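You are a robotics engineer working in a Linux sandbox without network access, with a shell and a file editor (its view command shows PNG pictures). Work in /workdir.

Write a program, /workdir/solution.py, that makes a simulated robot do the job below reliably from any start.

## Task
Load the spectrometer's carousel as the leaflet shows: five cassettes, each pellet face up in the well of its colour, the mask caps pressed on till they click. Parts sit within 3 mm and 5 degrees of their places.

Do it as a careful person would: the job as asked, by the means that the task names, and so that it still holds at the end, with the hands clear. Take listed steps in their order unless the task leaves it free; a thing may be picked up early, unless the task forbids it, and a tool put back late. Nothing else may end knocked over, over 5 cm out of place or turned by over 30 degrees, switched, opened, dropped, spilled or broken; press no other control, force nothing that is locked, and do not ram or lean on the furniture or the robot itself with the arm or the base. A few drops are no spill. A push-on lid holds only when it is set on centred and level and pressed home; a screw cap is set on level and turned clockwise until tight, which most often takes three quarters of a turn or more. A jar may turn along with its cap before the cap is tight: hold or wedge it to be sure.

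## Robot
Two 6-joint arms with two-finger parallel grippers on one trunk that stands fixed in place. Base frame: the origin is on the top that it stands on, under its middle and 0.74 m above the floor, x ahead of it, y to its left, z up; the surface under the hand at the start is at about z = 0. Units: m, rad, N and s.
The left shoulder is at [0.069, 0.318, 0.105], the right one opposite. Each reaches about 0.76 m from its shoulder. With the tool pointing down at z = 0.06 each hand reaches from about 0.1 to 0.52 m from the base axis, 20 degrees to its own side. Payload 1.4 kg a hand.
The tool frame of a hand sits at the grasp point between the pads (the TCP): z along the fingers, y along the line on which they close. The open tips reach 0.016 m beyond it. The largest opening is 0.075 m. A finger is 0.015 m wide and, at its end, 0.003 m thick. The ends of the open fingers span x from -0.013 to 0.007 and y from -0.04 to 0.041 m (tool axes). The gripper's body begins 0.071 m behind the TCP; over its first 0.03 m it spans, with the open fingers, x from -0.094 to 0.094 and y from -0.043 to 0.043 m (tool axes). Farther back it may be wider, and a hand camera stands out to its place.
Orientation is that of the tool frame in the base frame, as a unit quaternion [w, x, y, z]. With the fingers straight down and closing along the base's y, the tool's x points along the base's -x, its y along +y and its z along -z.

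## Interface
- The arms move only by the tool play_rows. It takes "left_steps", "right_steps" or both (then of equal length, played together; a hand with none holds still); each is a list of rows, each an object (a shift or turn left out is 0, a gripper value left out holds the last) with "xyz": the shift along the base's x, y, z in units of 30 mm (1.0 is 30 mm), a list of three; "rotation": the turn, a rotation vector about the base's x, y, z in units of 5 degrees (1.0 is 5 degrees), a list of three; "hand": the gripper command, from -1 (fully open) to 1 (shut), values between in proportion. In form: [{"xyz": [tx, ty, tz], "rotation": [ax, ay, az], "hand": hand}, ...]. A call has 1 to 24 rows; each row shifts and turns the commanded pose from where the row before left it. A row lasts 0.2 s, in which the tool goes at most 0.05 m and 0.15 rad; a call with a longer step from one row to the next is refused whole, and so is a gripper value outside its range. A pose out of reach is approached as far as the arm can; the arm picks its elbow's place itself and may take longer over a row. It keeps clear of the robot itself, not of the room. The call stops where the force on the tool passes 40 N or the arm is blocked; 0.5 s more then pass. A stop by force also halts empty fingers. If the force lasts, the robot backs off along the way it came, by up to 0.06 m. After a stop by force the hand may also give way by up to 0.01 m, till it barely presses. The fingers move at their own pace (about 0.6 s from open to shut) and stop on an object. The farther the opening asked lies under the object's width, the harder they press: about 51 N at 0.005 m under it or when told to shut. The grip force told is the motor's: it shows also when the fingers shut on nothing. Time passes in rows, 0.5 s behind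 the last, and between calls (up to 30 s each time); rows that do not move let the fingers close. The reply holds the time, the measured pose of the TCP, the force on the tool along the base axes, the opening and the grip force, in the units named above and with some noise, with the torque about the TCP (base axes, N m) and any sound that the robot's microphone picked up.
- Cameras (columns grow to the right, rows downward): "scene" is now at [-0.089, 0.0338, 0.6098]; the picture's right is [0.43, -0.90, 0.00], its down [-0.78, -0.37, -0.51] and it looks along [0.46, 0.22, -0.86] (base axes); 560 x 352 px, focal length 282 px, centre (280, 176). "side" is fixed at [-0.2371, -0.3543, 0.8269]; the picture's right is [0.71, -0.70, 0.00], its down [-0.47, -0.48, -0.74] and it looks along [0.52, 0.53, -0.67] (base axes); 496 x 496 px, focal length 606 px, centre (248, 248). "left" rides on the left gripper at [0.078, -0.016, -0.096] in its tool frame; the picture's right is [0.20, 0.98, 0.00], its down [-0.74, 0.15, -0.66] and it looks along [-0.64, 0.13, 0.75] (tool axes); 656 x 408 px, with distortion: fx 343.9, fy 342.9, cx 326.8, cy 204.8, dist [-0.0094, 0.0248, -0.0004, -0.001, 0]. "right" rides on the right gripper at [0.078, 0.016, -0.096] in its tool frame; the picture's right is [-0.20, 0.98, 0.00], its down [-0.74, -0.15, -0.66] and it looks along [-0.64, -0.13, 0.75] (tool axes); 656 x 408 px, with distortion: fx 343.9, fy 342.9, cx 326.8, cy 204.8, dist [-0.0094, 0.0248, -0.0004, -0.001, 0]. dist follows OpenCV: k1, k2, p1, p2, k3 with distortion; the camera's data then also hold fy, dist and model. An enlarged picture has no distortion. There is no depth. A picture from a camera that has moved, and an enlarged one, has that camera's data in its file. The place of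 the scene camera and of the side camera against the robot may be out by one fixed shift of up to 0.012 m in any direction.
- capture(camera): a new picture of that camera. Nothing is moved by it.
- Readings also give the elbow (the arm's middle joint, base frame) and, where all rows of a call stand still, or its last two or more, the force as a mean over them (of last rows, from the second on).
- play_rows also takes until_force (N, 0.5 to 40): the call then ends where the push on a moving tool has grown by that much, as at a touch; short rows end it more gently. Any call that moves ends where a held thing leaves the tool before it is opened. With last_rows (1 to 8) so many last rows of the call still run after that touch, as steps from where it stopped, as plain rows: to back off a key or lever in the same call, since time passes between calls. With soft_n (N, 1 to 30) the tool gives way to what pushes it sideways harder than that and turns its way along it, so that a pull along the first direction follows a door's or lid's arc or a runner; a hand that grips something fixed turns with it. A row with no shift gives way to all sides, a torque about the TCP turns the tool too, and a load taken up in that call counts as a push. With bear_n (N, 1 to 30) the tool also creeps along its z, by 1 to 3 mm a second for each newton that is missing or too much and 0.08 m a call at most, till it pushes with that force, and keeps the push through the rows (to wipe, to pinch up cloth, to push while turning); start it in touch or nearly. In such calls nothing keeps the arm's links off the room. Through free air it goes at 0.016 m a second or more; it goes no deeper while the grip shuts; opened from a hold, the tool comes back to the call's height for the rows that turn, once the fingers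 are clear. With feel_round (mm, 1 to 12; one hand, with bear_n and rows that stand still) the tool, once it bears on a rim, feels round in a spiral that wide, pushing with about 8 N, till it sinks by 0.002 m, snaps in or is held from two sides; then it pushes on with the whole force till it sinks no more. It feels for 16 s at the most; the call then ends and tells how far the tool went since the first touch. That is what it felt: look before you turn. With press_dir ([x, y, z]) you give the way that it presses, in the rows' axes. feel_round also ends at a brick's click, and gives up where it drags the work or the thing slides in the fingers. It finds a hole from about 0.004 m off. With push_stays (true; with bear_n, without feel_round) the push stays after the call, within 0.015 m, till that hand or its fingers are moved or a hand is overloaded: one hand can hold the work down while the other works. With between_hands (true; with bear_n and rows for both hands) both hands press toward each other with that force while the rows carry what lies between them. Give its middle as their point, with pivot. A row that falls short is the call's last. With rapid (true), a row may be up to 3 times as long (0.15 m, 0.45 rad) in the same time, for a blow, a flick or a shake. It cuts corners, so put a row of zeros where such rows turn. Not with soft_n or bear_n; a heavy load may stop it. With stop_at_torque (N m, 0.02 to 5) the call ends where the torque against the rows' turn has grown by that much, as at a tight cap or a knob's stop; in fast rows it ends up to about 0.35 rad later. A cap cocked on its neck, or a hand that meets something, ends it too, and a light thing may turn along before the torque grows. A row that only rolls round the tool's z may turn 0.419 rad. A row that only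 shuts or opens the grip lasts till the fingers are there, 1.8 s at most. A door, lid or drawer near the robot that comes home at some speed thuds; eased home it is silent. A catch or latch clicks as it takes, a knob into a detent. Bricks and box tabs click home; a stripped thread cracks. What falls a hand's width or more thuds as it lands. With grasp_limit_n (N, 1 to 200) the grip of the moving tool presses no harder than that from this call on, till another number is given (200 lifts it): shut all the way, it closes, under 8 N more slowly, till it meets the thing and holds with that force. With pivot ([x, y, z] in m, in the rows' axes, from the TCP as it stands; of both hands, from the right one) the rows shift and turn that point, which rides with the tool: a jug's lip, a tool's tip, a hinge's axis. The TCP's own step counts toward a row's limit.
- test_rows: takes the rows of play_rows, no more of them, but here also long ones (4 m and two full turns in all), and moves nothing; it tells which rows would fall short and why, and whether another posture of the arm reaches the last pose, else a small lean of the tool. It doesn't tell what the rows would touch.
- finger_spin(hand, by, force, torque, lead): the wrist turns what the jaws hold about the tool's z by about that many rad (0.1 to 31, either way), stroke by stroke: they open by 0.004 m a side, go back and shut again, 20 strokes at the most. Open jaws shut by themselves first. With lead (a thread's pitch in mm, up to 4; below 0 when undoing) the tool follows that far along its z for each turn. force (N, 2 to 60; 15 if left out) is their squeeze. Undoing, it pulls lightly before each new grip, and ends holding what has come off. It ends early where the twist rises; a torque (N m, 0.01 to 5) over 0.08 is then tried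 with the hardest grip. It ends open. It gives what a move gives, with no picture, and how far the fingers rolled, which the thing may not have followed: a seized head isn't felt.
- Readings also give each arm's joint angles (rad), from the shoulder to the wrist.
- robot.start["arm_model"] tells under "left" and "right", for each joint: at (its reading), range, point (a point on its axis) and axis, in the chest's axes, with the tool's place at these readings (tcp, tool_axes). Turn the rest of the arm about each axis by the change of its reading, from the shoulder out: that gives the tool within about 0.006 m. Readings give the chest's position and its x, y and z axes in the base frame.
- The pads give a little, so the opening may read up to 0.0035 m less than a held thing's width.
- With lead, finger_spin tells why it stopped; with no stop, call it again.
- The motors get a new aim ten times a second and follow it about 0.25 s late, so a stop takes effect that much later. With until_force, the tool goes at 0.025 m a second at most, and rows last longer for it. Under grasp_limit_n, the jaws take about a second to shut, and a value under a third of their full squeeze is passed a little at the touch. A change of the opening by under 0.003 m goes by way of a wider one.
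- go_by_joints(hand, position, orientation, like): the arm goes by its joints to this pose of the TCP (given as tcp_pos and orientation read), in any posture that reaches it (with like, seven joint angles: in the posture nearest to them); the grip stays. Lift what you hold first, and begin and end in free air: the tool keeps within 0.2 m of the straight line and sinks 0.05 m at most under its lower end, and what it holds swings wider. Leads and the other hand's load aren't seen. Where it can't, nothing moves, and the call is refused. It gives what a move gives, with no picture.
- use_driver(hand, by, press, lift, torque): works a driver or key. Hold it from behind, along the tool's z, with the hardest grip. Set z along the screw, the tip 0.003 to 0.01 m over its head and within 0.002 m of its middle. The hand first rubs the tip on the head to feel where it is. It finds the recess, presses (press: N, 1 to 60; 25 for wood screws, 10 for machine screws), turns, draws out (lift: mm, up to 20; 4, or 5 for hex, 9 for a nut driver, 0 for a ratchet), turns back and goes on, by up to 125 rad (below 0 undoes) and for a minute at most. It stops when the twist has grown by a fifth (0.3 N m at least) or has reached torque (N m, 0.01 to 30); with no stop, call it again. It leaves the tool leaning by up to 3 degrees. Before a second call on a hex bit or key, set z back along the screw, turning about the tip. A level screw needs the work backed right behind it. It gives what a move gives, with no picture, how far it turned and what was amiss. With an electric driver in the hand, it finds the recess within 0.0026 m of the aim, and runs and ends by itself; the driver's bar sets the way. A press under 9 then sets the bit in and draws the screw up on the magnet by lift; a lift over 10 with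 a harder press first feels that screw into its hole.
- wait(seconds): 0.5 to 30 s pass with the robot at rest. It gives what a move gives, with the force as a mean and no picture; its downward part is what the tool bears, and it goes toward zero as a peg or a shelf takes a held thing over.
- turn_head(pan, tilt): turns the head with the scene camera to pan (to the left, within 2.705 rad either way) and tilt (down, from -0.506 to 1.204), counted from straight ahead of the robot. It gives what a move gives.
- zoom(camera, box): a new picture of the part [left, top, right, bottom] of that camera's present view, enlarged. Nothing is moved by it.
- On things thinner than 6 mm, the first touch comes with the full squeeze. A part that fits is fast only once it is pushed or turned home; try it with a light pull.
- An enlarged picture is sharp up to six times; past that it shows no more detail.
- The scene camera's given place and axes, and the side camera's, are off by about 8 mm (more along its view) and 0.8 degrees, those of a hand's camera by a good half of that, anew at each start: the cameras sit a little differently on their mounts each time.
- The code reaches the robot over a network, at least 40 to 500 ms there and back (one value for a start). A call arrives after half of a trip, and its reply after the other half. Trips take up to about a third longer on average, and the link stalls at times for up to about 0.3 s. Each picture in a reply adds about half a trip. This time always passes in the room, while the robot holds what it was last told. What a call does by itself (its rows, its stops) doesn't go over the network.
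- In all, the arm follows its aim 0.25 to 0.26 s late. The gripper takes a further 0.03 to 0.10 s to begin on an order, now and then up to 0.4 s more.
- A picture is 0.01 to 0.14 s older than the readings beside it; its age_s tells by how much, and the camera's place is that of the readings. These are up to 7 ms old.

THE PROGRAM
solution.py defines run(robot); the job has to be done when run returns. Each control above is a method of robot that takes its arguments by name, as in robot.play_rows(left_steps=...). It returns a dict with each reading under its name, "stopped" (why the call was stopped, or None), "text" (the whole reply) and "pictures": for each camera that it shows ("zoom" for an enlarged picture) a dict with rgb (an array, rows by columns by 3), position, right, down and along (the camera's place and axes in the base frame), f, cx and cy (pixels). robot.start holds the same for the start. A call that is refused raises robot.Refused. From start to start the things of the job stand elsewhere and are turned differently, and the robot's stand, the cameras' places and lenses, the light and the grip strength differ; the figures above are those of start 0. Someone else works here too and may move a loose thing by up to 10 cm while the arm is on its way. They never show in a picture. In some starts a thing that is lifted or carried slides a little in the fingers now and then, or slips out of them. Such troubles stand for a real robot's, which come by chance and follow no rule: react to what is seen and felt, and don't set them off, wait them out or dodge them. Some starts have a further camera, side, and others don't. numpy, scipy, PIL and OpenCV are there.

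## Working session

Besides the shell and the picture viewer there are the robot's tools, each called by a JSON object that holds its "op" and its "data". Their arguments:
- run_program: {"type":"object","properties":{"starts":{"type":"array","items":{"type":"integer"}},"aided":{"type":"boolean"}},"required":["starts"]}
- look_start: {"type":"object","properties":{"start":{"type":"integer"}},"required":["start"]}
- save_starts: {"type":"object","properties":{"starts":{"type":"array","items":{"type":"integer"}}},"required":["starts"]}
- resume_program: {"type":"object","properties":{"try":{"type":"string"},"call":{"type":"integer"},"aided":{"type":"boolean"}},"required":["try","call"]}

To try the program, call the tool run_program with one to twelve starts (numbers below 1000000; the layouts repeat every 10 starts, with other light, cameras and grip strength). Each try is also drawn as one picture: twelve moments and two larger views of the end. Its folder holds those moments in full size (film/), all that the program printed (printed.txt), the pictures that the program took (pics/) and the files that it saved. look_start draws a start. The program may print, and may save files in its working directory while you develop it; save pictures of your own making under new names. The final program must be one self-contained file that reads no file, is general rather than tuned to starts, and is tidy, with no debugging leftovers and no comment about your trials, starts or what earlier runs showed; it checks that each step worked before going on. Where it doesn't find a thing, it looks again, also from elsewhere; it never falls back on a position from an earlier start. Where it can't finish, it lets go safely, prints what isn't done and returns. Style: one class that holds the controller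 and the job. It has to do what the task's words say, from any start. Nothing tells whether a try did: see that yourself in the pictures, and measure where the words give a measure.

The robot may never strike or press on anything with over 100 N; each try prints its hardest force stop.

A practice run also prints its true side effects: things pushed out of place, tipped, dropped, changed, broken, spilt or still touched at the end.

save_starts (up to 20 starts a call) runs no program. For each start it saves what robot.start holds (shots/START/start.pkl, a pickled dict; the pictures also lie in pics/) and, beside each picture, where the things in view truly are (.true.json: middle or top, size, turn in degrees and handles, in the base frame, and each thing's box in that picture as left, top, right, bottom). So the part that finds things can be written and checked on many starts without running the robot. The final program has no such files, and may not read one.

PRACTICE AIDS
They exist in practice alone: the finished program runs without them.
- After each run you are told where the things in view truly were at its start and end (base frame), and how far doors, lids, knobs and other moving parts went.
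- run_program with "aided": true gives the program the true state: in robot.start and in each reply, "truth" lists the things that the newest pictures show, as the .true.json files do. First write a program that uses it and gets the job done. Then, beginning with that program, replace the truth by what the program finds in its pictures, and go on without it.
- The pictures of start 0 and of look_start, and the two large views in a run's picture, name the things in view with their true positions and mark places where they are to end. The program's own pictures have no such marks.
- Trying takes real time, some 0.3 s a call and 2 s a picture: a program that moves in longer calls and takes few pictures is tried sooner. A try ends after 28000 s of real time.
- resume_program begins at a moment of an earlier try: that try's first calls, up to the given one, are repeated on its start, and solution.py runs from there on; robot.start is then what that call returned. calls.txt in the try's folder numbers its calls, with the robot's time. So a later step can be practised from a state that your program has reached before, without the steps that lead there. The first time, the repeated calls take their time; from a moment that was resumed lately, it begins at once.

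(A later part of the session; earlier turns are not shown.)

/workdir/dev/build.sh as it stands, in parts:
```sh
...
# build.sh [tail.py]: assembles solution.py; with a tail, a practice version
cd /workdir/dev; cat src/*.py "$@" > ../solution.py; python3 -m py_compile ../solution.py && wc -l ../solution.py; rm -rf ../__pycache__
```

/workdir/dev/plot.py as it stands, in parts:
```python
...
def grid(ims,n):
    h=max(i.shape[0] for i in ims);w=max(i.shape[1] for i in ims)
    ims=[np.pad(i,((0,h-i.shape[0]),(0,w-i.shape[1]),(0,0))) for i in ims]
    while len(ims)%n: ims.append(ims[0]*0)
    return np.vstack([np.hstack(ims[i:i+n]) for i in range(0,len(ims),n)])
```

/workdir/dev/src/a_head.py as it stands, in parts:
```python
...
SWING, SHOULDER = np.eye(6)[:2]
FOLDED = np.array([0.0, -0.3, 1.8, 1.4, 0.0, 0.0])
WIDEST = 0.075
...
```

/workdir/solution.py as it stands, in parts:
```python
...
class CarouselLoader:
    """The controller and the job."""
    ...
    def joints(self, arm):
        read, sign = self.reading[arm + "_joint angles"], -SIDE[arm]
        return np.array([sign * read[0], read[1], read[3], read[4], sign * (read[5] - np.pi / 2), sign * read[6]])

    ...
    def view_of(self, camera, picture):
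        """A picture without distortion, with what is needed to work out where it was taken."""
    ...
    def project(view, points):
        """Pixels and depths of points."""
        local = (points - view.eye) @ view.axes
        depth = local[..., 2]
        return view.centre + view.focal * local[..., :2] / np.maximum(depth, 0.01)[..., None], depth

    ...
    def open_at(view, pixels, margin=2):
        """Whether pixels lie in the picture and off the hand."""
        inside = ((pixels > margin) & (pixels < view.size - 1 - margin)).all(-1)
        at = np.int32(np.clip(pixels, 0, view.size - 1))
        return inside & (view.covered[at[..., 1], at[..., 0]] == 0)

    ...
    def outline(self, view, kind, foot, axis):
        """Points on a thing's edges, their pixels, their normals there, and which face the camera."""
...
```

{"op": "run_program", "data": {"starts": [10,11,12,13,14,15,16,17,18,19], "aided": true}}

```text
start 10: the program ran to its end; ended at 125 s after 74 calls; force stops 0; side effects: none; picture: runs/012_start10/film.png
truly, at the start (base frame, m): cassette body middle [0.195, 0.449, 0.016], turned 84.0 degrees; pellet support middle [0.309, 0.548, 0.02], turned -110.0 degrees; red ore pellet middle [0.114, 0.092, 0.006], turned -127.0 degrees; cassette body middle [0.311, 0.653, 0.016], turned -99.0 degrees; pellet support middle [0.454, 0.652, 0.02], turned -24.0 degrees; white ore pellet middle [0.342, -0.016, 0.006], turned -166.0 degrees; cassette body middle [0.219, 0.687, 0.016], turned -163.0 degrees; pellet support middle [0.114, 0.51, 0.02], turned 167.0 degrees; orange ore pellet middle [0.449, 0.301, 0.006], turned -168.0 degrees; cassette body middle [0.304, 0.471, 0.016], turned -119.0 degrees; pellet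 support middle [0.433, 0.72, 0.02], turned 152.0 degrees; black ore pellet middle [0.242, 0.046, 0.006], turned 112.0 degrees; cassette body middle [0.399, 0.473, 0.016], turned 77.0 degrees; pellet support middle [0.281, 0.769, 0.02], turned 156.0 degrees; green ore pellet middle [0.314, 0.178, 0.006], turned 65.0 degrees; mask cap middle [0.145, 0.175, 0.015], turned 150.0 degrees
truly, at the end (base frame, m): cassette body middle [0.195, 0.449, 0.016], turned 84.0 degrees; pellet support middle [0.309, 0.548, 0.02], turned -110.0 degrees; red ore pellet middle [0.114, 0.092, 0.006], turned -127.0 degrees; cassette body middle [0.311, 0.653, 0.016], turned -99.0 degrees; pellet support middle [0.454, 0.652, 0.02], turned -24.0 degrees; white ore pellet middle [0.342, -0.016, 0.006], turned -166.0 degrees; cassette body middle [0.219, 0.687, 0.016], turned -163.0 degrees; pellet support middle [0.114, 0.51, 0.02], turned 167.0 degrees; orange ore pellet middle [0.449, 0.301, 0.006], turned -168.0 degrees; cassette body middle [0.304, 0.471, 0.016], turned -119.0 degrees; pellet support middle [0.433, 0.72, 0.02], turned 152.0 degrees; black ore pellet middle [0.242, 0.046, 0.006], turned 112.0 degrees; cassette body middle [0.399, 0.473, 0.016], turned 77.0 degrees; pellet support middle [0.281, 0.769, 0.02], turned 156.0 degrees; green ore pellet middle [0.314, 0.178, 0.006], turned 65.0 degrees; mask cap middle [0.145, 0.175, 0.015], turned 150.0 degrees
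layout 0
extra [[10.2 -3.  -3.6 -3.7 -1.4 -1.8]
 [-0.4  4.7 -3.6 -4.7 -7.4 -6.6]] 90.59113359451294

start 11: the program ran to its end; ended at 151 s after 74 calls; force stops 0; side effects: none; picture: runs/012_start11/film.png
truly, at the start (base frame, m): cassette body middle [0.451, 0.387, 0.016], turned -122.0 degrees; pellet support middle [0.513, 0.569, 0.02], turned 114.0 degrees; red ore pellet middle [0.134, -0.252, 0.006], turned -136.0 degrees; cassette body middle [0.82, 0.413, 0.016], turned 171.0 degrees; pellet support middle [0.612, 0.2, 0.02], turned 144.0 degrees; white ore pellet middle [0.106, -0.053, 0.006], turned 104.0 degrees; cassette body middle [0.652, 0.47, 0.016], turned -3.0 degrees; pellet support middle [0.788, 0.568, 0.02], turned -37.0 degrees; orange ore pellet middle [0.237, 0.076, 0.006], turned 21.0 degrees; cassette body middle [0.608, 0.398, 0.016], turned 137.0 degrees; pellet support middle [0.591, 0.275, 0.02], turned -29.0 degrees; black ore pellet middle [0.318, 0.093, 0.006], turned 32.0 degrees; cassette body middle [0.504, 0.316, 0.016], turned 171.0 degrees; pellet support middle [0.709, 0.351, 0.02], turned 109.0 degrees; green ore pellet middle [0.337, -0.19, 0.006], turned 119.0 degrees; mask cap middle [0.301, 0.243, 0.015], turned -34.0 degrees
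truly, at the end (base frame, m): cassette body middle [0.451, 0.387, 0.016], turned -122.0 degrees; pellet support middle [0.513, 0.569, 0.02], turned 114.0 degrees; red ore pellet middle [0.134, -0.252, 0.006], turned -136.0 degrees; cassette body middle [0.82, 0.413, 0.016], turned 171.0 degrees; pellet support middle [0.612, 0.2, 0.02], turned 144.0 degrees; white ore pellet middle [0.106, -0.053, 0.006], turned 104.0 degrees; cassette body middle [0.652, 0.47, 0.016], turned -3.0 degrees; pellet support middle [0.788, 0.568, 0.02], turned -37.0 degrees; orange ore pellet middle [0.237, 0.076, 0.006], turned 21.0 degrees; cassette body middle [0.608, 0.398, 0.016], turned 137.0 degrees; pellet support middle [0.591, 0.275, 0.02], turned -29.0 degrees; black ore pellet middle [0.318, 0.093, 0.006], turned 32.0 degrees; cassette body middle [0.504, 0.316, 0.016], turned 171.0 degrees; pellet support middle [0.709, 0.351, 0.02], turned 109.0 degrees; green ore pellet middle [0.337, -0.19, 0.006], turned 119.0 degrees; mask cap middle [0.301, 0.243, 0.015], turned -34.0 degrees
layout 1
extra [[  0.6  -3.    1.6 -10.   -3.6   0.8]
 [  1.8   2.1  -2.9   0.6  -8.3  -0.5]] 104.53007173538208

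start 12: the program ran to its end; ended at 119 s after 72 calls; force stops 0; side effects: none; picture: runs/012_start12/film.png
truly, at the start (base frame, m): cassette body middle [0.491, 0.39, 0.016], turned 141.0 degrees; pellet support middle [0.673, 0.416, 0.02], turned -112.0 degrees; red ore pellet middle [0.04, 0.082, 0.006], turned -123.0 degrees; cassette body middle [0.586, 0.338, 0.016], turned 1.0 degrees; pellet support middle [0.822, 0.387, 0.02], turned -79.0 degrees; white ore pellet middle [0.206, 0.106, 0.006], turned 102.0 degrees; cassette body middle [0.629, 0.494, 0.016], turned -2.0 degrees; pellet support middle [0.733, 0.472, 0.02], turned -177.0 degrees; orange ore pellet middle [0.316, -0.218, 0.006], turned 108.0 degrees; cassette body middle [0.691, 0.564, 0.016], turned -112.0 degrees; pellet support middle [0.713, 0.303, 0.02], turned -52.0 degrees; black ore pellet middle [0.298, -0.096, 0.006], turned 139.0 degrees; cassette body middle [0.327, 0.395, 0.016], turned -43.0 degrees; pellet support middle [0.58, 0.156, 0.02], turned -56.0 degrees; green ore pellet middle [0.347, 0.118, 0.006], turned -7.0 degrees; mask cap middle [0.29, 0.261, 0.015], turned 153.0 degrees
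truly, at the end (base frame, m): cassette body middle [0.491, 0.39, 0.016], turned 141.0 degrees; pellet support middle [0.673, 0.416, 0.02], turned -112.0 degrees; red ore pellet middle [0.04, 0.082, 0.006], turned -123.0 degrees; cassette body middle [0.586, 0.338, 0.016], turned 1.0 degrees; pellet support middle [0.822, 0.387, 0.02], turned -79.0 degrees; white ore pellet middle [0.206, 0.106, 0.006], turned 102.0 degrees; cassette body middle [0.629, 0.494, 0.016], turned -2.0 degrees; pellet support middle [0.733, 0.472, 0.02], turned -177.0 degrees; orange ore pellet middle [0.316, -0.218, 0.006], turned 108.0 degrees; cassette body middle [0.691, 0.564, 0.016], turned -112.0 degrees; pellet support middle [0.713, 0.303, 0.02], turned -52.0 degrees; black ore pellet middle [0.298, -0.096, 0.006], turned 139.0 degrees; cassette body middle [0.327, 0.395, 0.016], turned -43.0 degrees; pellet support middle [0.58, 0.156, 0.02], turned -56.0 degrees; green ore pellet middle [0.347, 0.118, 0.006], turned -7.0 degrees; mask cap middle [0.29, 0.261, 0.015], turned 153.0 degrees
layout 2
extra [[ -0.5  -2.   -3.6 -10.2  -8.6   0.8]
 [ -0.8  -1.3   4.6  -4.7  -9.2  -3.6]] 88.60474920272827

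start 13: the program ran to its end; ended at 129 s after 72 calls; force stops 0; side effects: none; picture: runs/012_start13/film.png
truly, at the start (base frame, m): cassette body middle [0.194, 0.365, 0.016], turned -26.0 degrees; pellet support middle [0.441, 0.525, 0.02], turned -146.0 degrees; red ore pellet middle [0.422, -0.185, 0.006], turned 162.0 degrees; cassette body middle [0.448, 0.783, 0.016], turned -156.0 degrees; pellet support middle [0.161, 0.725, 0.02], turned 68.0 degrees; white ore pellet middle [0.218, -0.112, 0.006], turned 110.0 degrees; cassette body middle [0.135, 0.606, 0.016], turned 175.0 degrees; pellet support middle [0.223, 0.591, 0.02], turned 104.0 degrees; orange ore pellet middle [0.259, 0.141, 0.006], turned 3.0 degrees; cassette body middle [0.417, 0.676, 0.016], turned -33.0 degrees; pellet support middle [0.455, 0.345, 0.02], turned -125.0 degrees; black ore pellet middle [0.282, 0.038, 0.006], turned 122.0 degrees; cassette body middle [0.304, 0.731, 0.016], turned 36.0 degrees; pellet support middle [0.265, 0.518, 0.02], turned 138.0 degrees; green ore pellet middle [0.416, -0.116, 0.006], turned -11.0 degrees; mask cap middle [0.133, -0.086, 0.015], turned -51.0 degrees
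truly, at the end (base frame, m): cassette body middle [0.194, 0.365, 0.016], turned -26.0 degrees; pellet support middle [0.441, 0.525, 0.02], turned -146.0 degrees; red ore pellet middle [0.422, -0.185, 0.006], turned 162.0 degrees; cassette body middle [0.448, 0.783, 0.016], turned -156.0 degrees; pellet support middle [0.161, 0.725, 0.02], turned 68.0 degrees; white ore pellet middle [0.218, -0.112, 0.006], turned 110.0 degrees; cassette body middle [0.135, 0.606, 0.016], turned 175.0 degrees; pellet support middle [0.223, 0.591, 0.02], turned 104.0 degrees; orange ore pellet middle [0.259, 0.141, 0.006], turned 3.0 degrees; cassette body middle [0.417, 0.676, 0.016], turned -33.0 degrees; pellet support middle [0.455, 0.345, 0.02], turned -125.0 degrees; black ore pellet middle [0.282, 0.038, 0.006], turned 122.0 degrees; cassette body middle [0.304, 0.731, 0.016], turned 36.0 degrees; pellet support middle [0.265, 0.518, 0.02], turned 138.0 degrees; green ore pellet middle [0.416, -0.116, 0.006], turned -11.0 degrees; mask cap middle [0.133, -0.086, 0.015], turned -51.0 degrees
layout 3
extra [[-1.8 -3.  -3.4 -2.8 -7.   3.4]
 [ 2.   3.8  3.3 -0.3 -6.9  3.4]] 91.35151982307434

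start 14: the program ran to its end; ended at 120 s after 70 calls; force stops 0; side effects: none; picture: runs/012_start14/film.png
truly, at the start (base frame, m): cassette body middle [0.487, 0.138, 0.016], turned 78.0 degrees; pellet support middle [0.51, 0.416, 0.02], turned 150.0 degrees; red ore pellet middle [0.069, -0.05, 0.006], turned 84.0 degrees; cassette body middle [0.41, 0.365, 0.016], turned -16.0 degrees; pellet support middle [0.673, 0.582, 0.02], turned 164.0 degrees; white ore pellet middle [0.199, 0.202, 0.006], turned -130.0 degrees; cassette body middle [0.212, 0.292, 0.016], turned 48.0 degrees; pellet support middle [0.674, 0.412, 0.02], turned -19.0 degrees; orange ore pellet middle [0.369, -0.151, 0.006], turned -176.0 degrees; cassette body middle [0.743, 0.47, 0.016], turned 125.0 degrees; pellet support middle [0.424, 0.515, 0.02], turned 150.0 degrees; black ore pellet middle [-0.117, -0.034, 0.006], turned 142.0 degrees; cassette body middle [0.406, 0.008, 0.016], turned 118.0 degrees; pellet support middle [0.515, 0.247, 0.02], turned -28.0 degrees; green ore pellet middle [0.065, 0.113, 0.006], turned 155.0 degrees; mask cap middle [0.179, -0.216, 0.015], turned -4.0 degrees
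truly, at the end (base frame, m): cassette body middle [0.487, 0.138, 0.016], turned 78.0 degrees; pellet support middle [0.51, 0.416, 0.02], turned 150.0 degrees; red ore pellet middle [0.069, -0.05, 0.006], turned 84.0 degrees; cassette body middle [0.41, 0.365, 0.016], turned -16.0 degrees; pellet support middle [0.673, 0.582, 0.02], turned 164.0 degrees; white ore pellet middle [0.199, 0.202, 0.006], turned -130.0 degrees; cassette body middle [0.212, 0.292, 0.016], turned 48.0 degrees; pellet support middle [0.674, 0.412, 0.02], turned -19.0 degrees; orange ore pellet middle [0.369, -0.151, 0.006], turned -176.0 degrees; cassette body middle [0.743, 0.47, 0.016], turned 125.0 degrees; pellet support middle [0.424, 0.515, 0.02], turned 150.0 degrees; black ore pellet middle [-0.117, -0.034, 0.006], turned 142.0 degrees; cassette body middle [0.406, 0.008, 0.016], turned 118.0 degrees; pellet support middle [0.515, 0.247, 0.02], turned -28.0 degrees; green ore pellet middle [0.065, 0.113, 0.006], turned 155.0 degrees; mask cap middle [0.179, -0.216, 0.015], turned -4.0 degrees
layout 4
extra [[-1.8 -2.6 -3.6 -5.4 -6.   2.7]
 [-1.9 -3.   1.2 -8.9 -8.4 -4.2]] 92.69010257720947

start 15: the program ran to its end; ended at 129 s after 74 calls; force stops 0; side effects: none; picture: runs/012_start15/film.png
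truly, at the start (base frame, m): cassette body middle [0.28, -0.021, 0.016], turned -41.0 degrees; pellet support middle [0.261, 0.077, 0.02], turned -42.0 degrees; red ore pellet middle [0.503, -0.113, 0.006], turned -25.0 degrees; cassette body middle [0.04, -0.109, 0.016], turned 48.0 degrees; pellet support middle [0.156, 0.025, 0.02], turned -171.0 degrees; white ore pellet middle [0.53, -0.179, 0.006], turned 70.0 degrees; cassette body middle [0.182, -0.217, 0.016], turned -176.0 degrees; pellet support middle [0.101, -0.068, 0.02], turned -6.0 degrees; orange ore pellet middle [0.754, -0.403, 0.006], turned 28.0 degrees; cassette body middle [-0.042, 0.202, 0.016], turned -137.0 degrees; pellet support middle [0.19, 0.096, 0.02], turned -86.0 degrees; black ore pellet middle [0.566, -0.515, 0.006], turned 117.0 degrees; cassette body middle [0.401, 0.018, 0.016], turned -13.0 degrees; pellet support middle [0.277, 0.194, 0.02], turned -131.0 degrees; green ore pellet middle [0.602, -0.23, 0.006], turned 12.0 degrees; mask cap middle [0.634, -0.311, 0.015], turned 24.0 degrees
truly, at the end (base frame, m): cassette body middle [0.28, -0.021, 0.016], turned -41.0 degrees; pellet support middle [0.261, 0.077, 0.02], turned -42.0 degrees; red ore pellet middle [0.503, -0.113, 0.006], turned -25.0 degrees; cassette body middle [0.04, -0.109, 0.016], turned 48.0 degrees; pellet support middle [0.156, 0.025, 0.02], turned -171.0 degrees; white ore pellet middle [0.53, -0.179, 0.006], turned 70.0 degrees; cassette body middle [0.182, -0.217, 0.016], turned -176.0 degrees; pellet support middle [0.101, -0.068, 0.02], turned -6.0 degrees; orange ore pellet middle [0.754, -0.403, 0.006], turned 28.0 degrees; cassette body middle [-0.042, 0.202, 0.016], turned -137.0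 degrees; pellet support middle [0.19, 0.096, 0.02], turned -86.0 degrees; black ore pellet middle [0.566, -0.515, 0.006], turned 117.0 degrees; cassette body middle [0.401, 0.018, 0.016], turned -13.0 degrees; pellet support middle [0.277, 0.194, 0.02], turned -131.0 degrees; green ore pellet middle [0.602, -0.23, 0.006], turned 12.0 degrees; mask cap middle [0.634, -0.311, 0.015], turned 24.0 degrees
layout 5
extra [[ 5.9 -3.  -3.6 -6.1 -9.6 -0.5]
 [ 5.  -1.3  5.7 -6.8 -9.6 -0.7]] 91.83802461624146

start 16: the program ran to its end; ended at 113 s after 69 calls; force stops 0; side effects: none; picture: runs/012_start16/film.png
truly, at the start (base frame, m): cassette body middle [0.273, 0.176, 0.016], turned -175.0 degrees; pellet support middle [0.442, 0.566, 0.02], turned -66.0 degrees; red ore pellet middle [0.074, 0.163, 0.006], turned 74.0 degrees; cassette body middle [0.28, 0.402, 0.016], turned 62.0 degrees; pellet support middle [0.575, 0.374, 0.02], turned 90.0 degrees; white ore pellet middle [0.242, -0.14, 0.006], turned -152.0 degrees; cassette body middle [0.442, 0.401, 0.016], turned -156.0 degrees; pellet support middle [0.674, 0.576, 0.02], turned 82.0 degrees; orange ore pellet middle [0.434, 0.145, 0.006], turned -119.0 degrees; cassette body middle [0.634, 0.678, 0.016], turned -78.0 degrees; pellet support middle [0.675, 0.379, 0.02], turned -158.0 degrees; black ore pellet middle [0.117, 0.352, 0.006], turned 141.0 degrees; cassette body middle [0.499, 0.228, 0.016], turned -15.0 degrees; pellet support middle [0.629, 0.491, 0.02], turned 38.0 degrees; green ore pellet middle [0.166, 0.136, 0.006], turned -70.0 degrees; mask cap middle [-0.035, -0.105, 0.015], turned 86.0 degrees
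truly, at the end (base frame, m): cassette body middle [0.273, 0.176, 0.016], turned -175.0 degrees; pellet support middle [0.442, 0.566, 0.02], turned -66.0 degrees; red ore pellet middle [0.074, 0.163, 0.006], turned 74.0 degrees; cassette body middle [0.28, 0.402, 0.016], turned 62.0 degrees; pellet support middle [0.575, 0.374, 0.02], turned 90.0 degrees; white ore pellet middle [0.242, -0.14, 0.006], turned -152.0 degrees; cassette body middle [0.442, 0.401, 0.016], turned -156.0 degrees; pellet support middle [0.674, 0.576, 0.02], turned 82.0 degrees; orange ore pellet middle [0.434, 0.145, 0.006], turned -119.0 degrees; cassette body middle [0.634, 0.678, 0.016], turned -78.0 degrees; pellet support middle [0.675, 0.379, 0.02], turned -158.0 degrees; black ore pellet middle [0.117, 0.352, 0.006], turned 141.0 degrees; cassette body middle [0.499, 0.228, 0.016], turned -15.0 degrees; pellet support middle [0.629, 0.491, 0.02], turned 38.0 degrees; green ore pellet middle [0.166, 0.136, 0.006], turned -70.0 degrees; mask cap middle [-0.035, -0.105, 0.015], turned 86.0 degrees
the right arm stopped: stopped in row 11 (right hand): the arm was blocked; the commanded pose is now the measured one
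layout 6
extra [[ 0.6 -3.  -2.  -4.5 -9.6  1.5]
 [13.9  5.   4.1 -7.3 -4.5  0.6]] 87.3020350933075

start 17: the program ran to its end; ended at 118 s after 70 calls; force stops 0; side effects: none; picture: runs/012_start17/film.png
truly, at the start (base frame, m): cassette body middle [0.606, 0.481, 0.016], turned 118.0 degrees; pellet support middle [0.448, 0.366, 0.02], turned -158.0 degrees; red ore pellet middle [0.132, -0.046, 0.006], turned -164.0 degrees; cassette body middle [0.231, 0.319, 0.016], turned -90.0 degrees; pellet support middle [0.561, 0.395, 0.02], turned 1.0 degrees; white ore pellet middle [0.328, 0.016, 0.006], turned -135.0 degrees; cassette body middle [0.77, 0.451, 0.016], turned 2.0 degrees; pellet support middle [0.719, 0.526, 0.02], turned -74.0 degrees; orange ore pellet middle [0.016, 0.149, 0.006], turned 92.0 degrees; cassette body middle [0.343, 0.43, 0.016], turned 108.0 degrees; pellet support middle [0.572, 0.297, 0.02], turned -118.0 degrees; black ore pellet middle [0.222, -0.153, 0.006], turned -81.0 degrees; cassette body middle [0.662, 0.31, 0.016], turned -43.0 degrees; pellet support middle [0.513, 0.445, 0.02], turned 57.0 degrees; green ore pellet middle [-0.121, 0.007, 0.006], turned -11.0 degrees; mask cap middle [0.226, 0.115, 0.015], turned 123.0 degrees
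truly, at the end (base frame, m): cassette body middle [0.606, 0.481, 0.016], turned 118.0 degrees; pellet support middle [0.448, 0.366, 0.02], turned -158.0 degrees; red ore pellet middle [0.132, -0.046, 0.006], turned -164.0 degrees; cassette body middle [0.231, 0.319, 0.016], turned -90.0 degrees; pellet support middle [0.561, 0.395, 0.02], turned 1.0 degrees; white ore pellet middle [0.328, 0.016, 0.006], turned -135.0 degrees; cassette body middle [0.77, 0.451, 0.016], turned 2.0 degrees; pellet support middle [0.719, 0.526, 0.02], turned -74.0 degrees; orange ore pellet middle [0.016, 0.149, 0.006], turned 92.0 degrees; cassette body middle [0.343, 0.43, 0.016], turned 108.0 degrees; pellet support middle [0.547, 0.203, 0.02], turned -114.0 degrees; black ore pellet middle [0.222, -0.153, 0.006], turned -81.0 degrees; cassette body middle [0.662, 0.31, 0.016], turned -43.0 degrees; pellet support middle [0.513, 0.445, 0.02], turned 57.0 degrees; green ore pellet middle [-0.121, 0.007, 0.006], turned -11.0 degrees; mask cap middle [0.226, 0.115, 0.015], turned 123.0 degrees
layout 7
extra [[ 2.4 -2.9 -3.6 -2.3 -9.6  4.9]
 [ 0.6 -2.6  7.1 -5.2 -9.6  3.4]] 87.68832325935364

start 18: the program ran to its end; ended at 117 s after 72 calls; force stops 0; side effects: none; picture: runs/012_start18/film.png
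truly, at the start (base frame, m): cassette body middle [0.641, 0.25, 0.016], turned -101.0 degrees; pellet support middle [0.63, 0.521, 0.02], turned -52.0 degrees; red ore pellet middle [0.309, -0.166, 0.006], turned 40.0 degrees; cassette body middle [0.316, 0.47, 0.016], turned 99.0 degrees; pellet support middle [0.414, 0.33, 0.02], turned -101.0 degrees; white ore pellet middle [0.554, 0.163, 0.006], turned 5.0 degrees; cassette body middle [0.44, 0.466, 0.016], turned -106.0 degrees; pellet support middle [0.631, 0.419, 0.02], turned 160.0 degrees; orange ore pellet middle [0.157, 0.138, 0.006], turned -121.0 degrees; cassette body middle [0.499, 0.392, 0.016], turned -58.0 degrees; pellet support middle [0.517, 0.226, 0.02], turned 103.0 degrees; black ore pellet middle [0.262, -0.22, 0.006], turned -10.0 degrees; cassette body middle [0.758, 0.478, 0.016], turned 167.0 degrees; pellet support middle [0.234, 0.33, 0.02], turned -135.0 degrees; green ore pellet middle [0.089, -0.054, 0.006], turned -47.0 degrees; mask cap middle [0.242, 0.085, 0.015], turned 85.0 degrees
truly, at the end (base frame, m): cassette body middle [0.641, 0.25, 0.016], turned -101.0 degrees; pellet support middle [0.63, 0.521, 0.02], turned -52.0 degrees; red ore pellet middle [0.309, -0.166, 0.006], turned 40.0 degrees; cassette body middle [0.316, 0.47, 0.016], turned 99.0 degrees; pellet support middle [0.414, 0.33, 0.02], turned -101.0 degrees; white ore pellet middle [0.554, 0.163, 0.006], turned 5.0 degrees; cassette body middle [0.44, 0.466, 0.016], turned -106.0 degrees; pellet support middle [0.631, 0.419, 0.02], turned 160.0 degrees; orange ore pellet middle [0.157, 0.138, 0.006], turned -121.0 degrees; cassette body middle [0.499, 0.392, 0.016], turned -58.0 degrees; pellet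 support middle [0.517, 0.226, 0.02], turned 103.0 degrees; black ore pellet middle [0.262, -0.22, 0.006], turned -10.0 degrees; cassette body middle [0.758, 0.478, 0.016], turned 167.0 degrees; pellet support middle [0.234, 0.33, 0.02], turned -135.0 degrees; green ore pellet middle [0.089, -0.054, 0.006], turned -47.0 degrees; mask cap middle [0.242, 0.085, 0.015], turned 85.0 degrees
layout 8
extra [[ -2.3   0.8  -3.6  -0.5  -8.2  -1.8]
 [  4.1   3.8   3.5 -10.7  -1.9   2.9]] 92.16901540756226

start 19: the program ran to its end; ended at 131 s after 68 calls; force stops 0; side effects: none; picture: runs/012_start19/film.png
truly, at the start (base frame, m): cassette body middle [0.239, -0.263, 0.016], turned 149.0 degrees; pellet support middle [0.219, 0.138, 0.02], turned 23.0 degrees; red ore pellet middle [0.678, -0.571, 0.006], turned -56.0 degrees; cassette body middle [0.207, -0.1, 0.016], turned -57.0 degrees; pellet support middle [0.37, -0.086, 0.02], turned -95.0 degrees; white ore pellet middle [0.401, -0.348, 0.006], turned -28.0 degrees; cassette body middle [0.416, 0.006, 0.016], turned -19.0 degrees; pellet support middle [0.297, -0.154, 0.02], turned 31.0 degrees; orange ore pellet middle [0.529, -0.29, 0.006], turned -101.0 degrees; cassette body middle [0.114, 0.115, 0.016], turned -51.0 degrees; pellet support middle [0.541, -0.131, 0.02], turned 22.0 degrees; black ore pellet middle [0.434, -0.505, 0.006], turned 132.0 degrees; cassette body middle [0.283, 0.084, 0.016], turned -135.0 degrees; pellet support middle [0.139, 0.023, 0.02], turned -152.0 degrees; green ore pellet middle [0.614, -0.217, 0.006], turned 161.0 degrees; mask cap middle [0.536, -0.552, 0.015], turned 150.0 degrees
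truly, at the end (base frame, m): cassette body middle [0.239, -0.263, 0.016], turned 149.0 degrees; pellet support middle [0.219, 0.138, 0.02], turned 23.0 degrees; red ore pellet middle [0.678, -0.571, 0.006], turned -56.0 degrees; cassette body middle [0.207, -0.1, 0.016], turned -57.0 degrees; pellet support middle [0.37, -0.086, 0.02], turned -95.0 degrees; white ore pellet middle [0.401, -0.348, 0.006], turned -28.0 degrees; cassette body middle [0.416, 0.006, 0.016], turned -19.0 degrees; pellet support middle [0.297, -0.154, 0.02], turned 31.0 degrees; orange ore pellet middle [0.529, -0.29, 0.006], turned -101.0 degrees; cassette body middle [0.114, 0.115, 0.016], turned -51.0 degrees; pellet support middle [0.541, -0.131, 0.02], turned 22.0 degrees; black ore pellet middle [0.434, -0.505, 0.006], turned 132.0 degrees; cassette body middle [0.283, 0.084, 0.016], turned -135.0 degrees; pellet support middle [0.139, 0.023, 0.02], turned -152.0 degrees; green ore pellet middle [0.614, -0.217, 0.006], turned 161.0 degrees; mask cap middle [0.536, -0.552, 0.015], turned 150.0 degrees
layout 9
extra [[ 0.9 -1.3 -3.1 -6.5 -9.6 -1.8]
 [ 5.2  0.8 -3.6 -4.  -7.5  3.2]] 91.04238414764404
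```

```bash
ls /workdir/runs; du -sh /workdir/runs/*/log.pkl
```

```text
002_start0
003_start0
004_start0
005_start0
006_start0
007_start0
008_start0
009_start0
010_start0
011_start11
012_start10
012_start11
012_start12
012_start13
012_start14
012_start15
012_start16
012_start17
012_start18
012_start19
6.6M	/workdir/runs/003_start0/log.pkl
13M	/workdir/runs/004_start0/log.pkl
18M	/workdir/runs/006_start0/log.pkl
4.6M	/workdir/runs/007_start0/log.pkl
13M	/workdir/runs/008_start0/log.pkl
20M	/workdir/runs/009_start0/log.pkl
23M	/workdir/runs/010_start0/log.pkl
12M	/workdir/runs/012_start10/log.pkl
12M	/workdir/runs/012_start11/log.pkl
11M	/workdir/runs/012_start12/log.pkl
11M	/workdir/runs/012_start13/log.pkl
11M	/workdir/runs/012_start14/log.pkl
12M	/workdir/runs/012_start15/log.pkl
11M	/workdir/runs/012_start16/log.pkl
11M	/workdir/runs/012_start17/log.pkl
11M	/workdir/runs/012_start18/log.pkl
11M	/workdir/runs/012_start19/log.pkl
```

```bash
cd /workdir
sed -n 30,52p runs/012_start16/calls.txt | tr '\n' ';'; cd dev; python3 - <<'E'
import pickle,cv2
from plot import grid
D=pickle.load(open('../runs/012_start16/log.pkl','rb'))
ims=[]
for i,e in enumerate(D['log']):
    im=cv2.imdecode(e['pic']['png'],1)[:,:,::-1].copy(); im=cv2.resize(im,(400,250),interpolation=cv2.INTER_AREA); cv2.putText(im,'%d %s %s'%(i,e['cam'],e['tag']),(5,16),0,.55,(0,255,255),2); ims.append(im)
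cv2.imwrite('../m.png',grid(ims,5))
E
```

```text
30 35.2 s zoom;31 38.3 s turn_head;32 38.4 s zoom;33 40.5 s turn_head;34 40.6 s capture;35 45.2 s play_rows;36 45.4 s capture;37 47.4 s play_rows;38 52.8 s play_rows;39 54.5 s play_rows;40 59.3 s play_rows;41 59.4 s capture;42 61.7 s play_rows;43 61.9 s capture;44 64.6 s play_rows;45 64.7 s capture;46 68.0 s play_rows;47 68.1 s capture;48 70.7 s play_rows;49 70.8 s capture;50 73.3 s play_rows;51 73.4 s capture;52 75.5 s play_rows;
```

View /workdir/m.png

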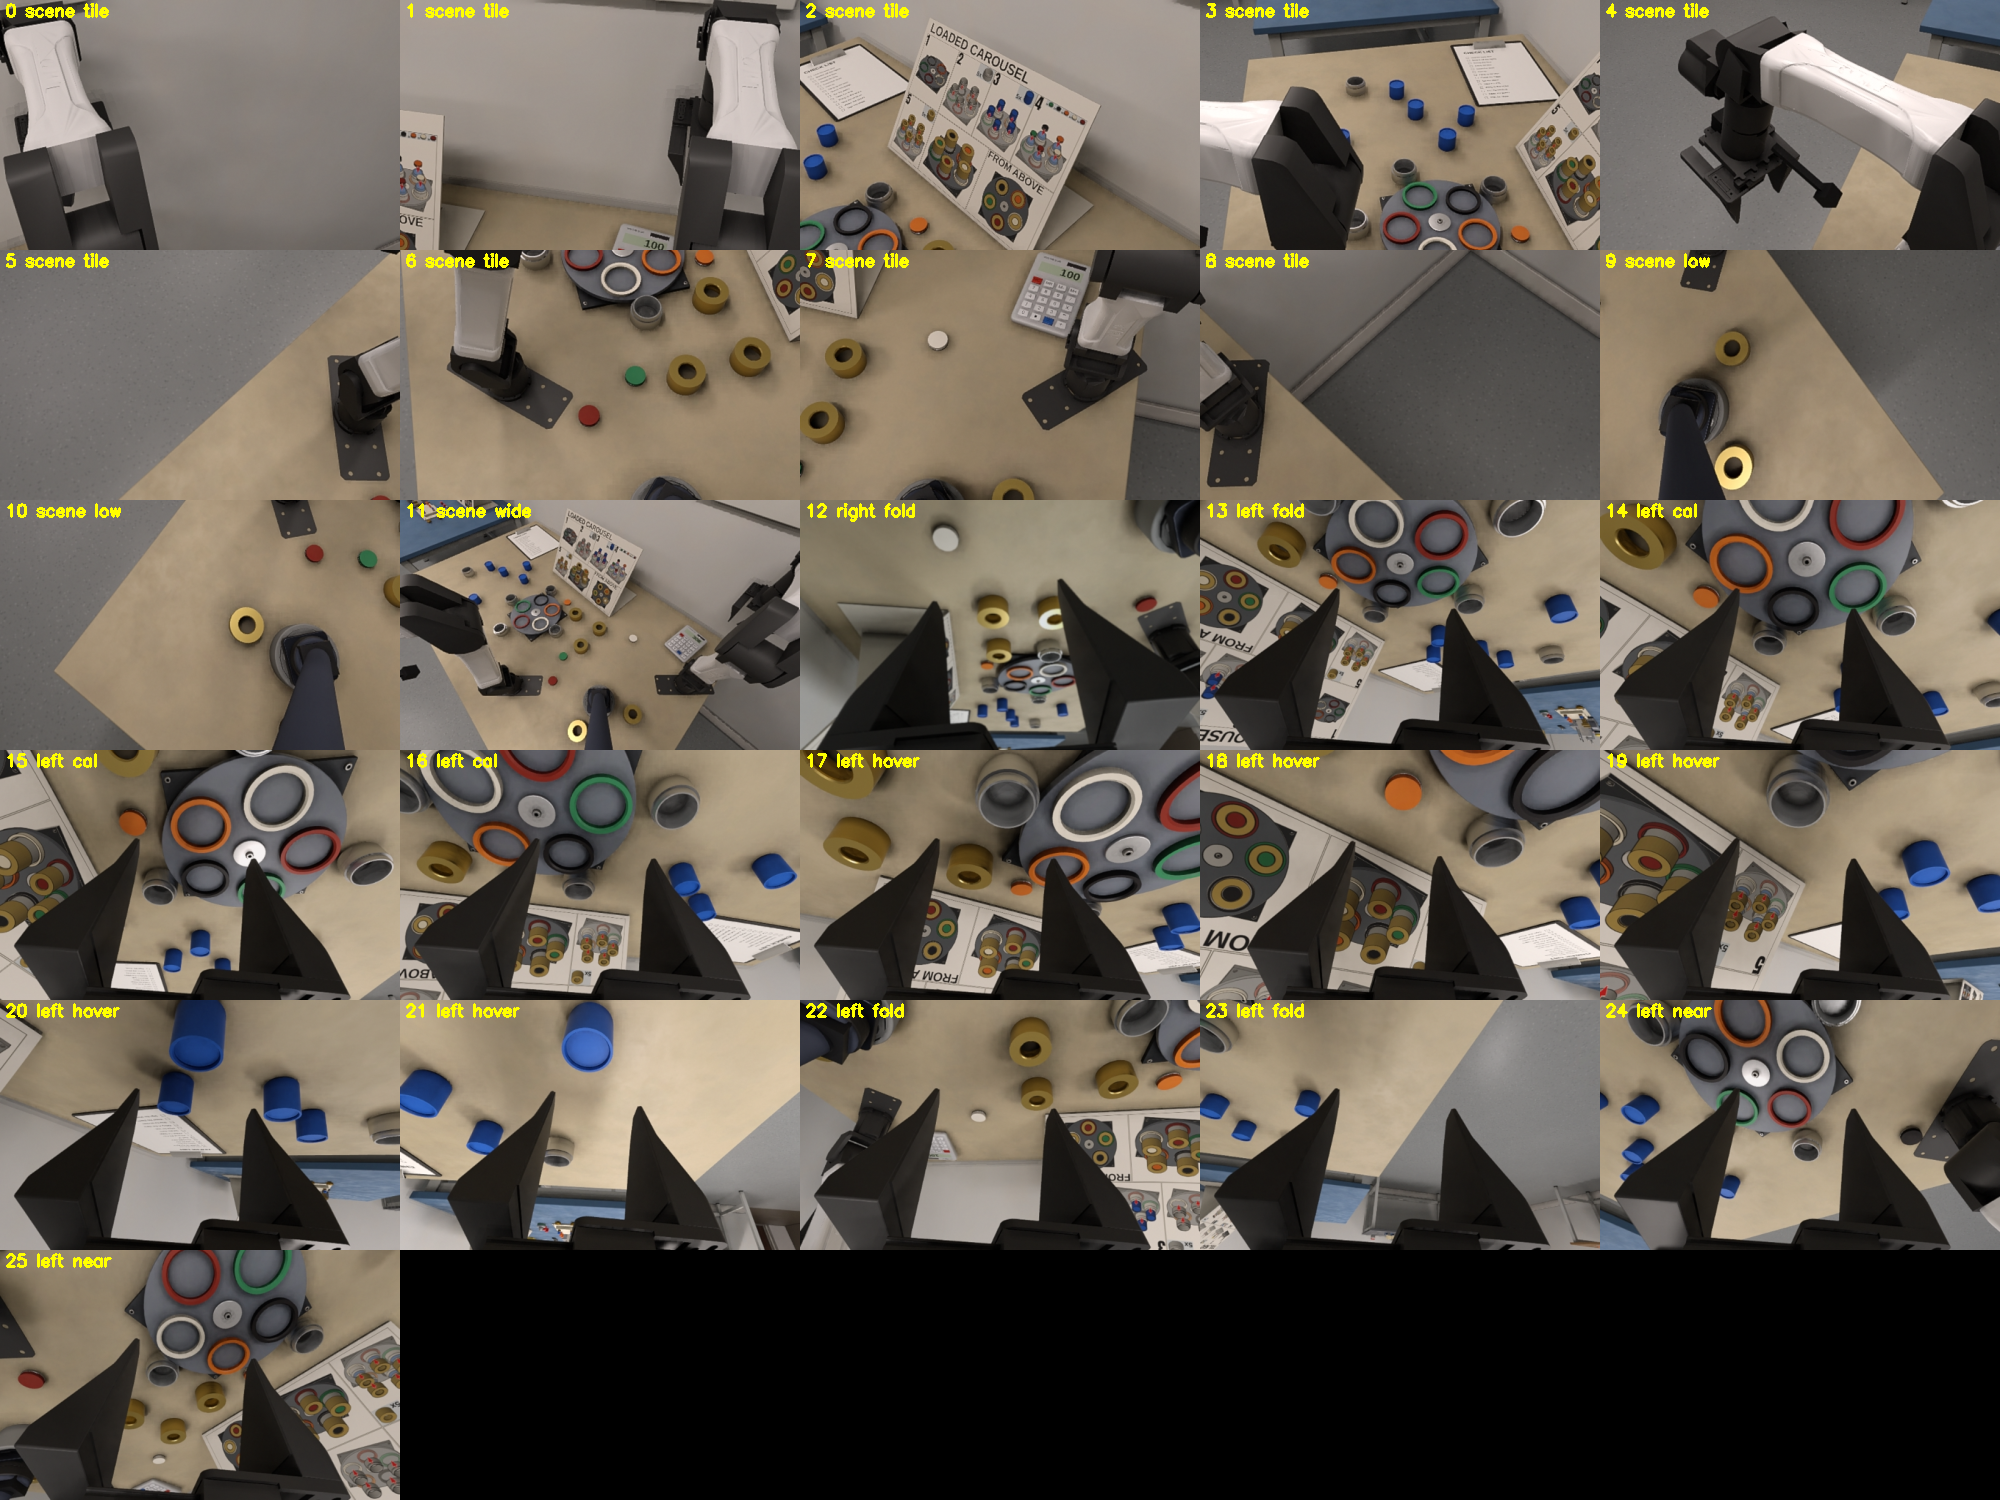

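```bash
cd /workdir/dev; cat > ld.py <<'E'
import pickle,glob,json,time,sys,os
sys.path.insert(0,'/workdir/dev')
exec(compile(''.join(open(f).read() for f in sorted(glob.glob('/workdir/dev/src/*.py'))),'/workdir/solution.py','exec'))
from plot import grid
np.set_printoptions(precision=1,suppress=True,linewidth=200)
def load(name):
    D=pickle.load(open(glob.glob('/workdir/runs/%s/log.pkl'%name)[0],'rb'))
    for e in D['log']: e['pic']['rgb']=cv2.imdecode(e['pic'].pop('png'),1)
    return D
def draw(L,view,fits,k=1,lab=None):
    im=cv2.resize(view.rgb[:,:,::-1].copy(),None,fx=k,fy=k)
    im[cv2.resize(cv2.morphologyEx(view.covered,cv2.MORPH_GRADIENT,np.ones((2,2))),None,fx=k,fy=k)>0]=(0,255,0)
    for f in fits:
        _,px,_,sh=L.outline(view,f.kind,f.foot,f.axis); col={'well':(255,255,0),'body':(255,255,255),'support':(0,255,0),'pellet':(255,0,255),'cap':(0,0,255)}[f.kind]
        for p in px[sh]: cv2.circle(im,tuple(np.int32((p+.5)*k)),0 if k<2 else 1,col,-1)
        cv2.putText(im,'%s%d'%(f.kind[0],f.quality*100) if lab is None else lab(f),tuple(np.int32(L.project(view,f.top)[0]*k)),0,.45,col,1)
    return im
E
python3 - <<'E'
from ld import *
ims=[]
for n in (11,14,15,16,17,19):
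    D=load('012_start%d'%n); L=CarouselLoader(Record(start=D['start']))
    k=.0025; X,Y=np.meshgrid(np.arange(.75,-.45,-k),np.arange(.75,-.75,-k),indexing='ij'); P=np.dstack([X,Y,0*X]); out=np.zeros(P.shape,np.uint8)
    for e in [D['log'][11]]+D['log'][:11]:
        L.reading=e['r']; v=L.view_of('scene',e['pic']); u,d=L.project(v,P); ok=L.open_at(v,u)&(d>.1)
        out[ok]=cv2.remap(v.rgb[:,:,::-1].copy(),*np.float32(u.transpose(2,0,1)),cv2.INTER_LINEAR)[ok]
    px=lambda x,y:(int((.75-y)/k),int((.75-x)/k))
    for y in(.3,-.3):
        for r in(.1,.2,.3): cv2.circle(out,px(.06,y),int(r/k),(0,0,255),1)
    ims.append(out); print(n,L.joints('right')*100,L.joints('left')*100, D['start']['right_tcp_pos'],D['start']['left_tcp_pos'])
cv2.imwrite('../m.png',grid(ims,3))
E
```

```text
11 [-200.2  -29.8  180.1  140.3   -0.4   -0.5] [200.  -30.9 180.5 139.3  -0.7  -0. ] [0.3988, -0.2936, 0.121] [0.3983, 0.2934, 0.1128]
14 [-199.7  -30.5  180.8  139.8   -0.4    0. ] [200.7 -29.7 180.1 139.1   0.4   0.9] [0.3068, -0.294, 0.133] [0.3983, 0.2937, 0.128]
15 [-199.8  -30.5  181.2  140.5    0.    -0.7] [200.  -30.2 180.3 139.5   0.4   0.5] [0.3982, -0.2937, 0.1214] [0.3983, 0.2934, 0.1123]
16 [-84.6 -30.7 178.9 141.9   1.6  -1.2] [198.8 -29.8 180.1 139.8  -0.   -1.6] [0.3879, -0.2166, 0.1238] [0.2017, 0.6259, 0.1075]
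17 [-200.   -29.3  179.2  139.8   -0.5    0. ] [199.3 -30.  180.1 139.6  -0.9  -0.5] [0.3063, -0.2944, 0.1239] [0.1874, 0.6303, 0.1088]
19 [-199.3  -29.3  179.4  140.3   -0.2    1.2] [200.  -30.4 181.2 139.3  -0.5  -1. ] [0.3985, -0.2938, 0.1216] [0.3978, 0.2929, 0.1139]
```

View /workdir/m.png

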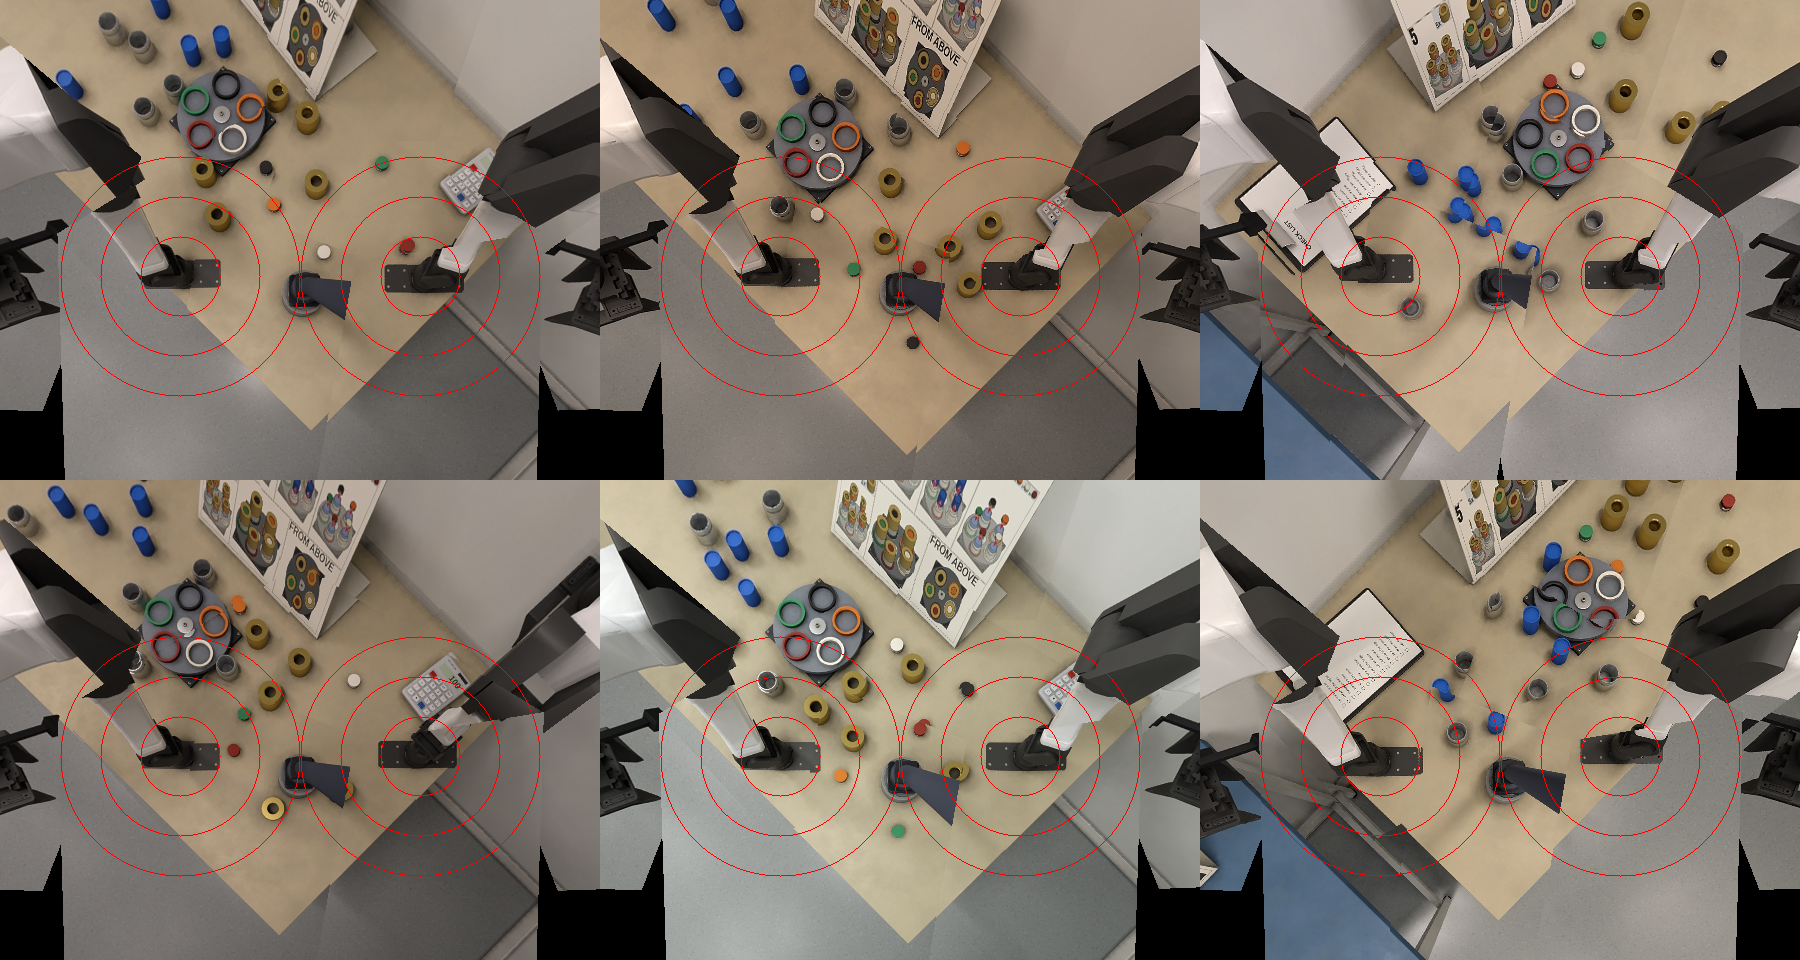

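```bash
cd /workdir/dev; sed -i 's/FOLDED = np.array(\[0.0, -0.3, 1.8, 1.4, 0.0, 0.0\])/FOLDED = np.array([0.0, -0.62, 2.08, 1.42, 0.0, 0.0])/' src/a_head.py; python3 - <<'E'
from ld import *
np.set_printoptions(precision=2)
ims=[]
for n in range(10,20):
    D=load('012_start%d'%n); out={}; H={}
    for e in D['log']:
        im=cv2.blur(e['pic']['rgb'],(5,5)).reshape(-1,3)+2.; lg=np.log(im); u=lg[:,0]-lg[:,1]; v=lg[:,1]-lg[:,2]
        h=np.histogram2d(v[lg[:,1]>4.3],u[lg[:,1]>4.3],bins=(70,70),range=((-.2,.5),(-.2,.5)))[0]; h=cv2.GaussianBlur(h,(0,0),1.2)
        H[e['cam']]=H.get(e['cam'],0)+h
        h=h.copy(); h[:32]=0; i,j=np.unravel_index(h.argmax(),h.shape); m=(abs(v+.2-i*.01)<.03)&(abs(u+.2-j*.01)<.03)
        if m.mean()>.1: out.setdefault(e['cam'],[]).append((np.median(u[m]),np.median(v[m]),np.median(im[m,1])))
    for c in out: a=np.array(out[c]); print(n,c,len(a),'u',a[:,0].min().round(2),a[:,0].max().round(2),'v',a[:,1].min().round(2),a[:,1].max().round(2),'G',a[:,2].min(),a[:,2].max())
    for c in ('scene','left','right'):
        im=cv2.resize(np.uint8(np.clip(np.log1p(H[c]/H[c].sum()*3e3)*45,0,255)),None,fx=2,fy=2); ims.append(np.dstack([im]*3))
cv2.imwrite('../m.png',grid(ims,9))
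E
```

```text
10 scene 11 u 0.17 0.18 v 0.23 0.25 G 140.0 152.0
10 right 1 u 0.09 0.09 v 0.22 0.22 G 153.0 153.0
10 left 16 u 0.08 0.1 v 0.18 0.23 G 166.0 219.0
11 scene 9 u 0.12 0.13 v 0.2 0.22 G 134.0 151.0
11 right 1 u 0.1 0.1 v 0.19 0.19 G 165.0 165.0
11 left 16 u 0.09 0.1 v 0.13 0.19 G 152.0 202.0
12 scene 11 u 0.01 0.11 v 0.1 0.28 G 96.0 174.0
12 right 1 u 0.12 0.12 v 0.26 0.26 G 161.0 161.0
12 left 15 u 0.1 0.19 v 0.12 0.32 G 137.0 177.0
13 scene 11 u 0.09 0.1 v 0.22 0.23 G 136.0 151.0
13 right 1 u 0.1 0.1 v 0.23 0.23 G 152.0 152.0
13 left 15 u 0.13 0.14 v 0.18 0.24 G 151.0 206.0
14 scene 11 u 0.09 0.17 v 0.1 0.26 G 109.0 157.0
14 right 1 u 0.13 0.13 v 0.18 0.18 G 142.0 142.0
14 left 14 u 0.11 0.14 v 0.18 0.22 G 148.0 188.0
15 scene 9 u 0.12 0.14 v 0.19 0.21 G 136.0 166.0
15 left 1 u 0.11 0.11 v 0.18 0.18 G 166.0 166.0
15 right 16 u 0.08 0.09 v 0.16 0.2 G 148.0 197.0
16 scene 10 u 0.12 0.14 v 0.19 0.22 G 120.0 157.0
16 right 1 u 0.06 0.06 v 0.16 0.16 G 143.0 143.0
16 left 13 u 0.09 0.11 v 0.16 0.21 G 126.0 191.0
17 scene 9 u 0.05 0.06 v 0.16 0.2 G 161.0 187.0
17 right 1 u 0.09 0.09 v 0.18 0.18 G 197.0 197.0
17 left 14 u 0.0 0.13 v 0.16 0.22 G 179.0 256.0
18 scene 9 u 0.05 0.06 v 0.13 0.15 G 136.0 162.0
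18 right 1 u 0.07 0.07 v 0.12 0.12 G 205.0 205.0
18 left 8 u -0.04 -0.03 v 0.1 0.1 G 137.0 151.0
19 scene 8 u 0.11 0.12 v 0.21 0.23 G 143.0 170.0
19 left 1 u 0.06 0.06 v 0.17 0.17 G 174.0 174.0
19 right 13 u 0.07 0.08 v 0.16 0.2 G 155.0 222.0
```

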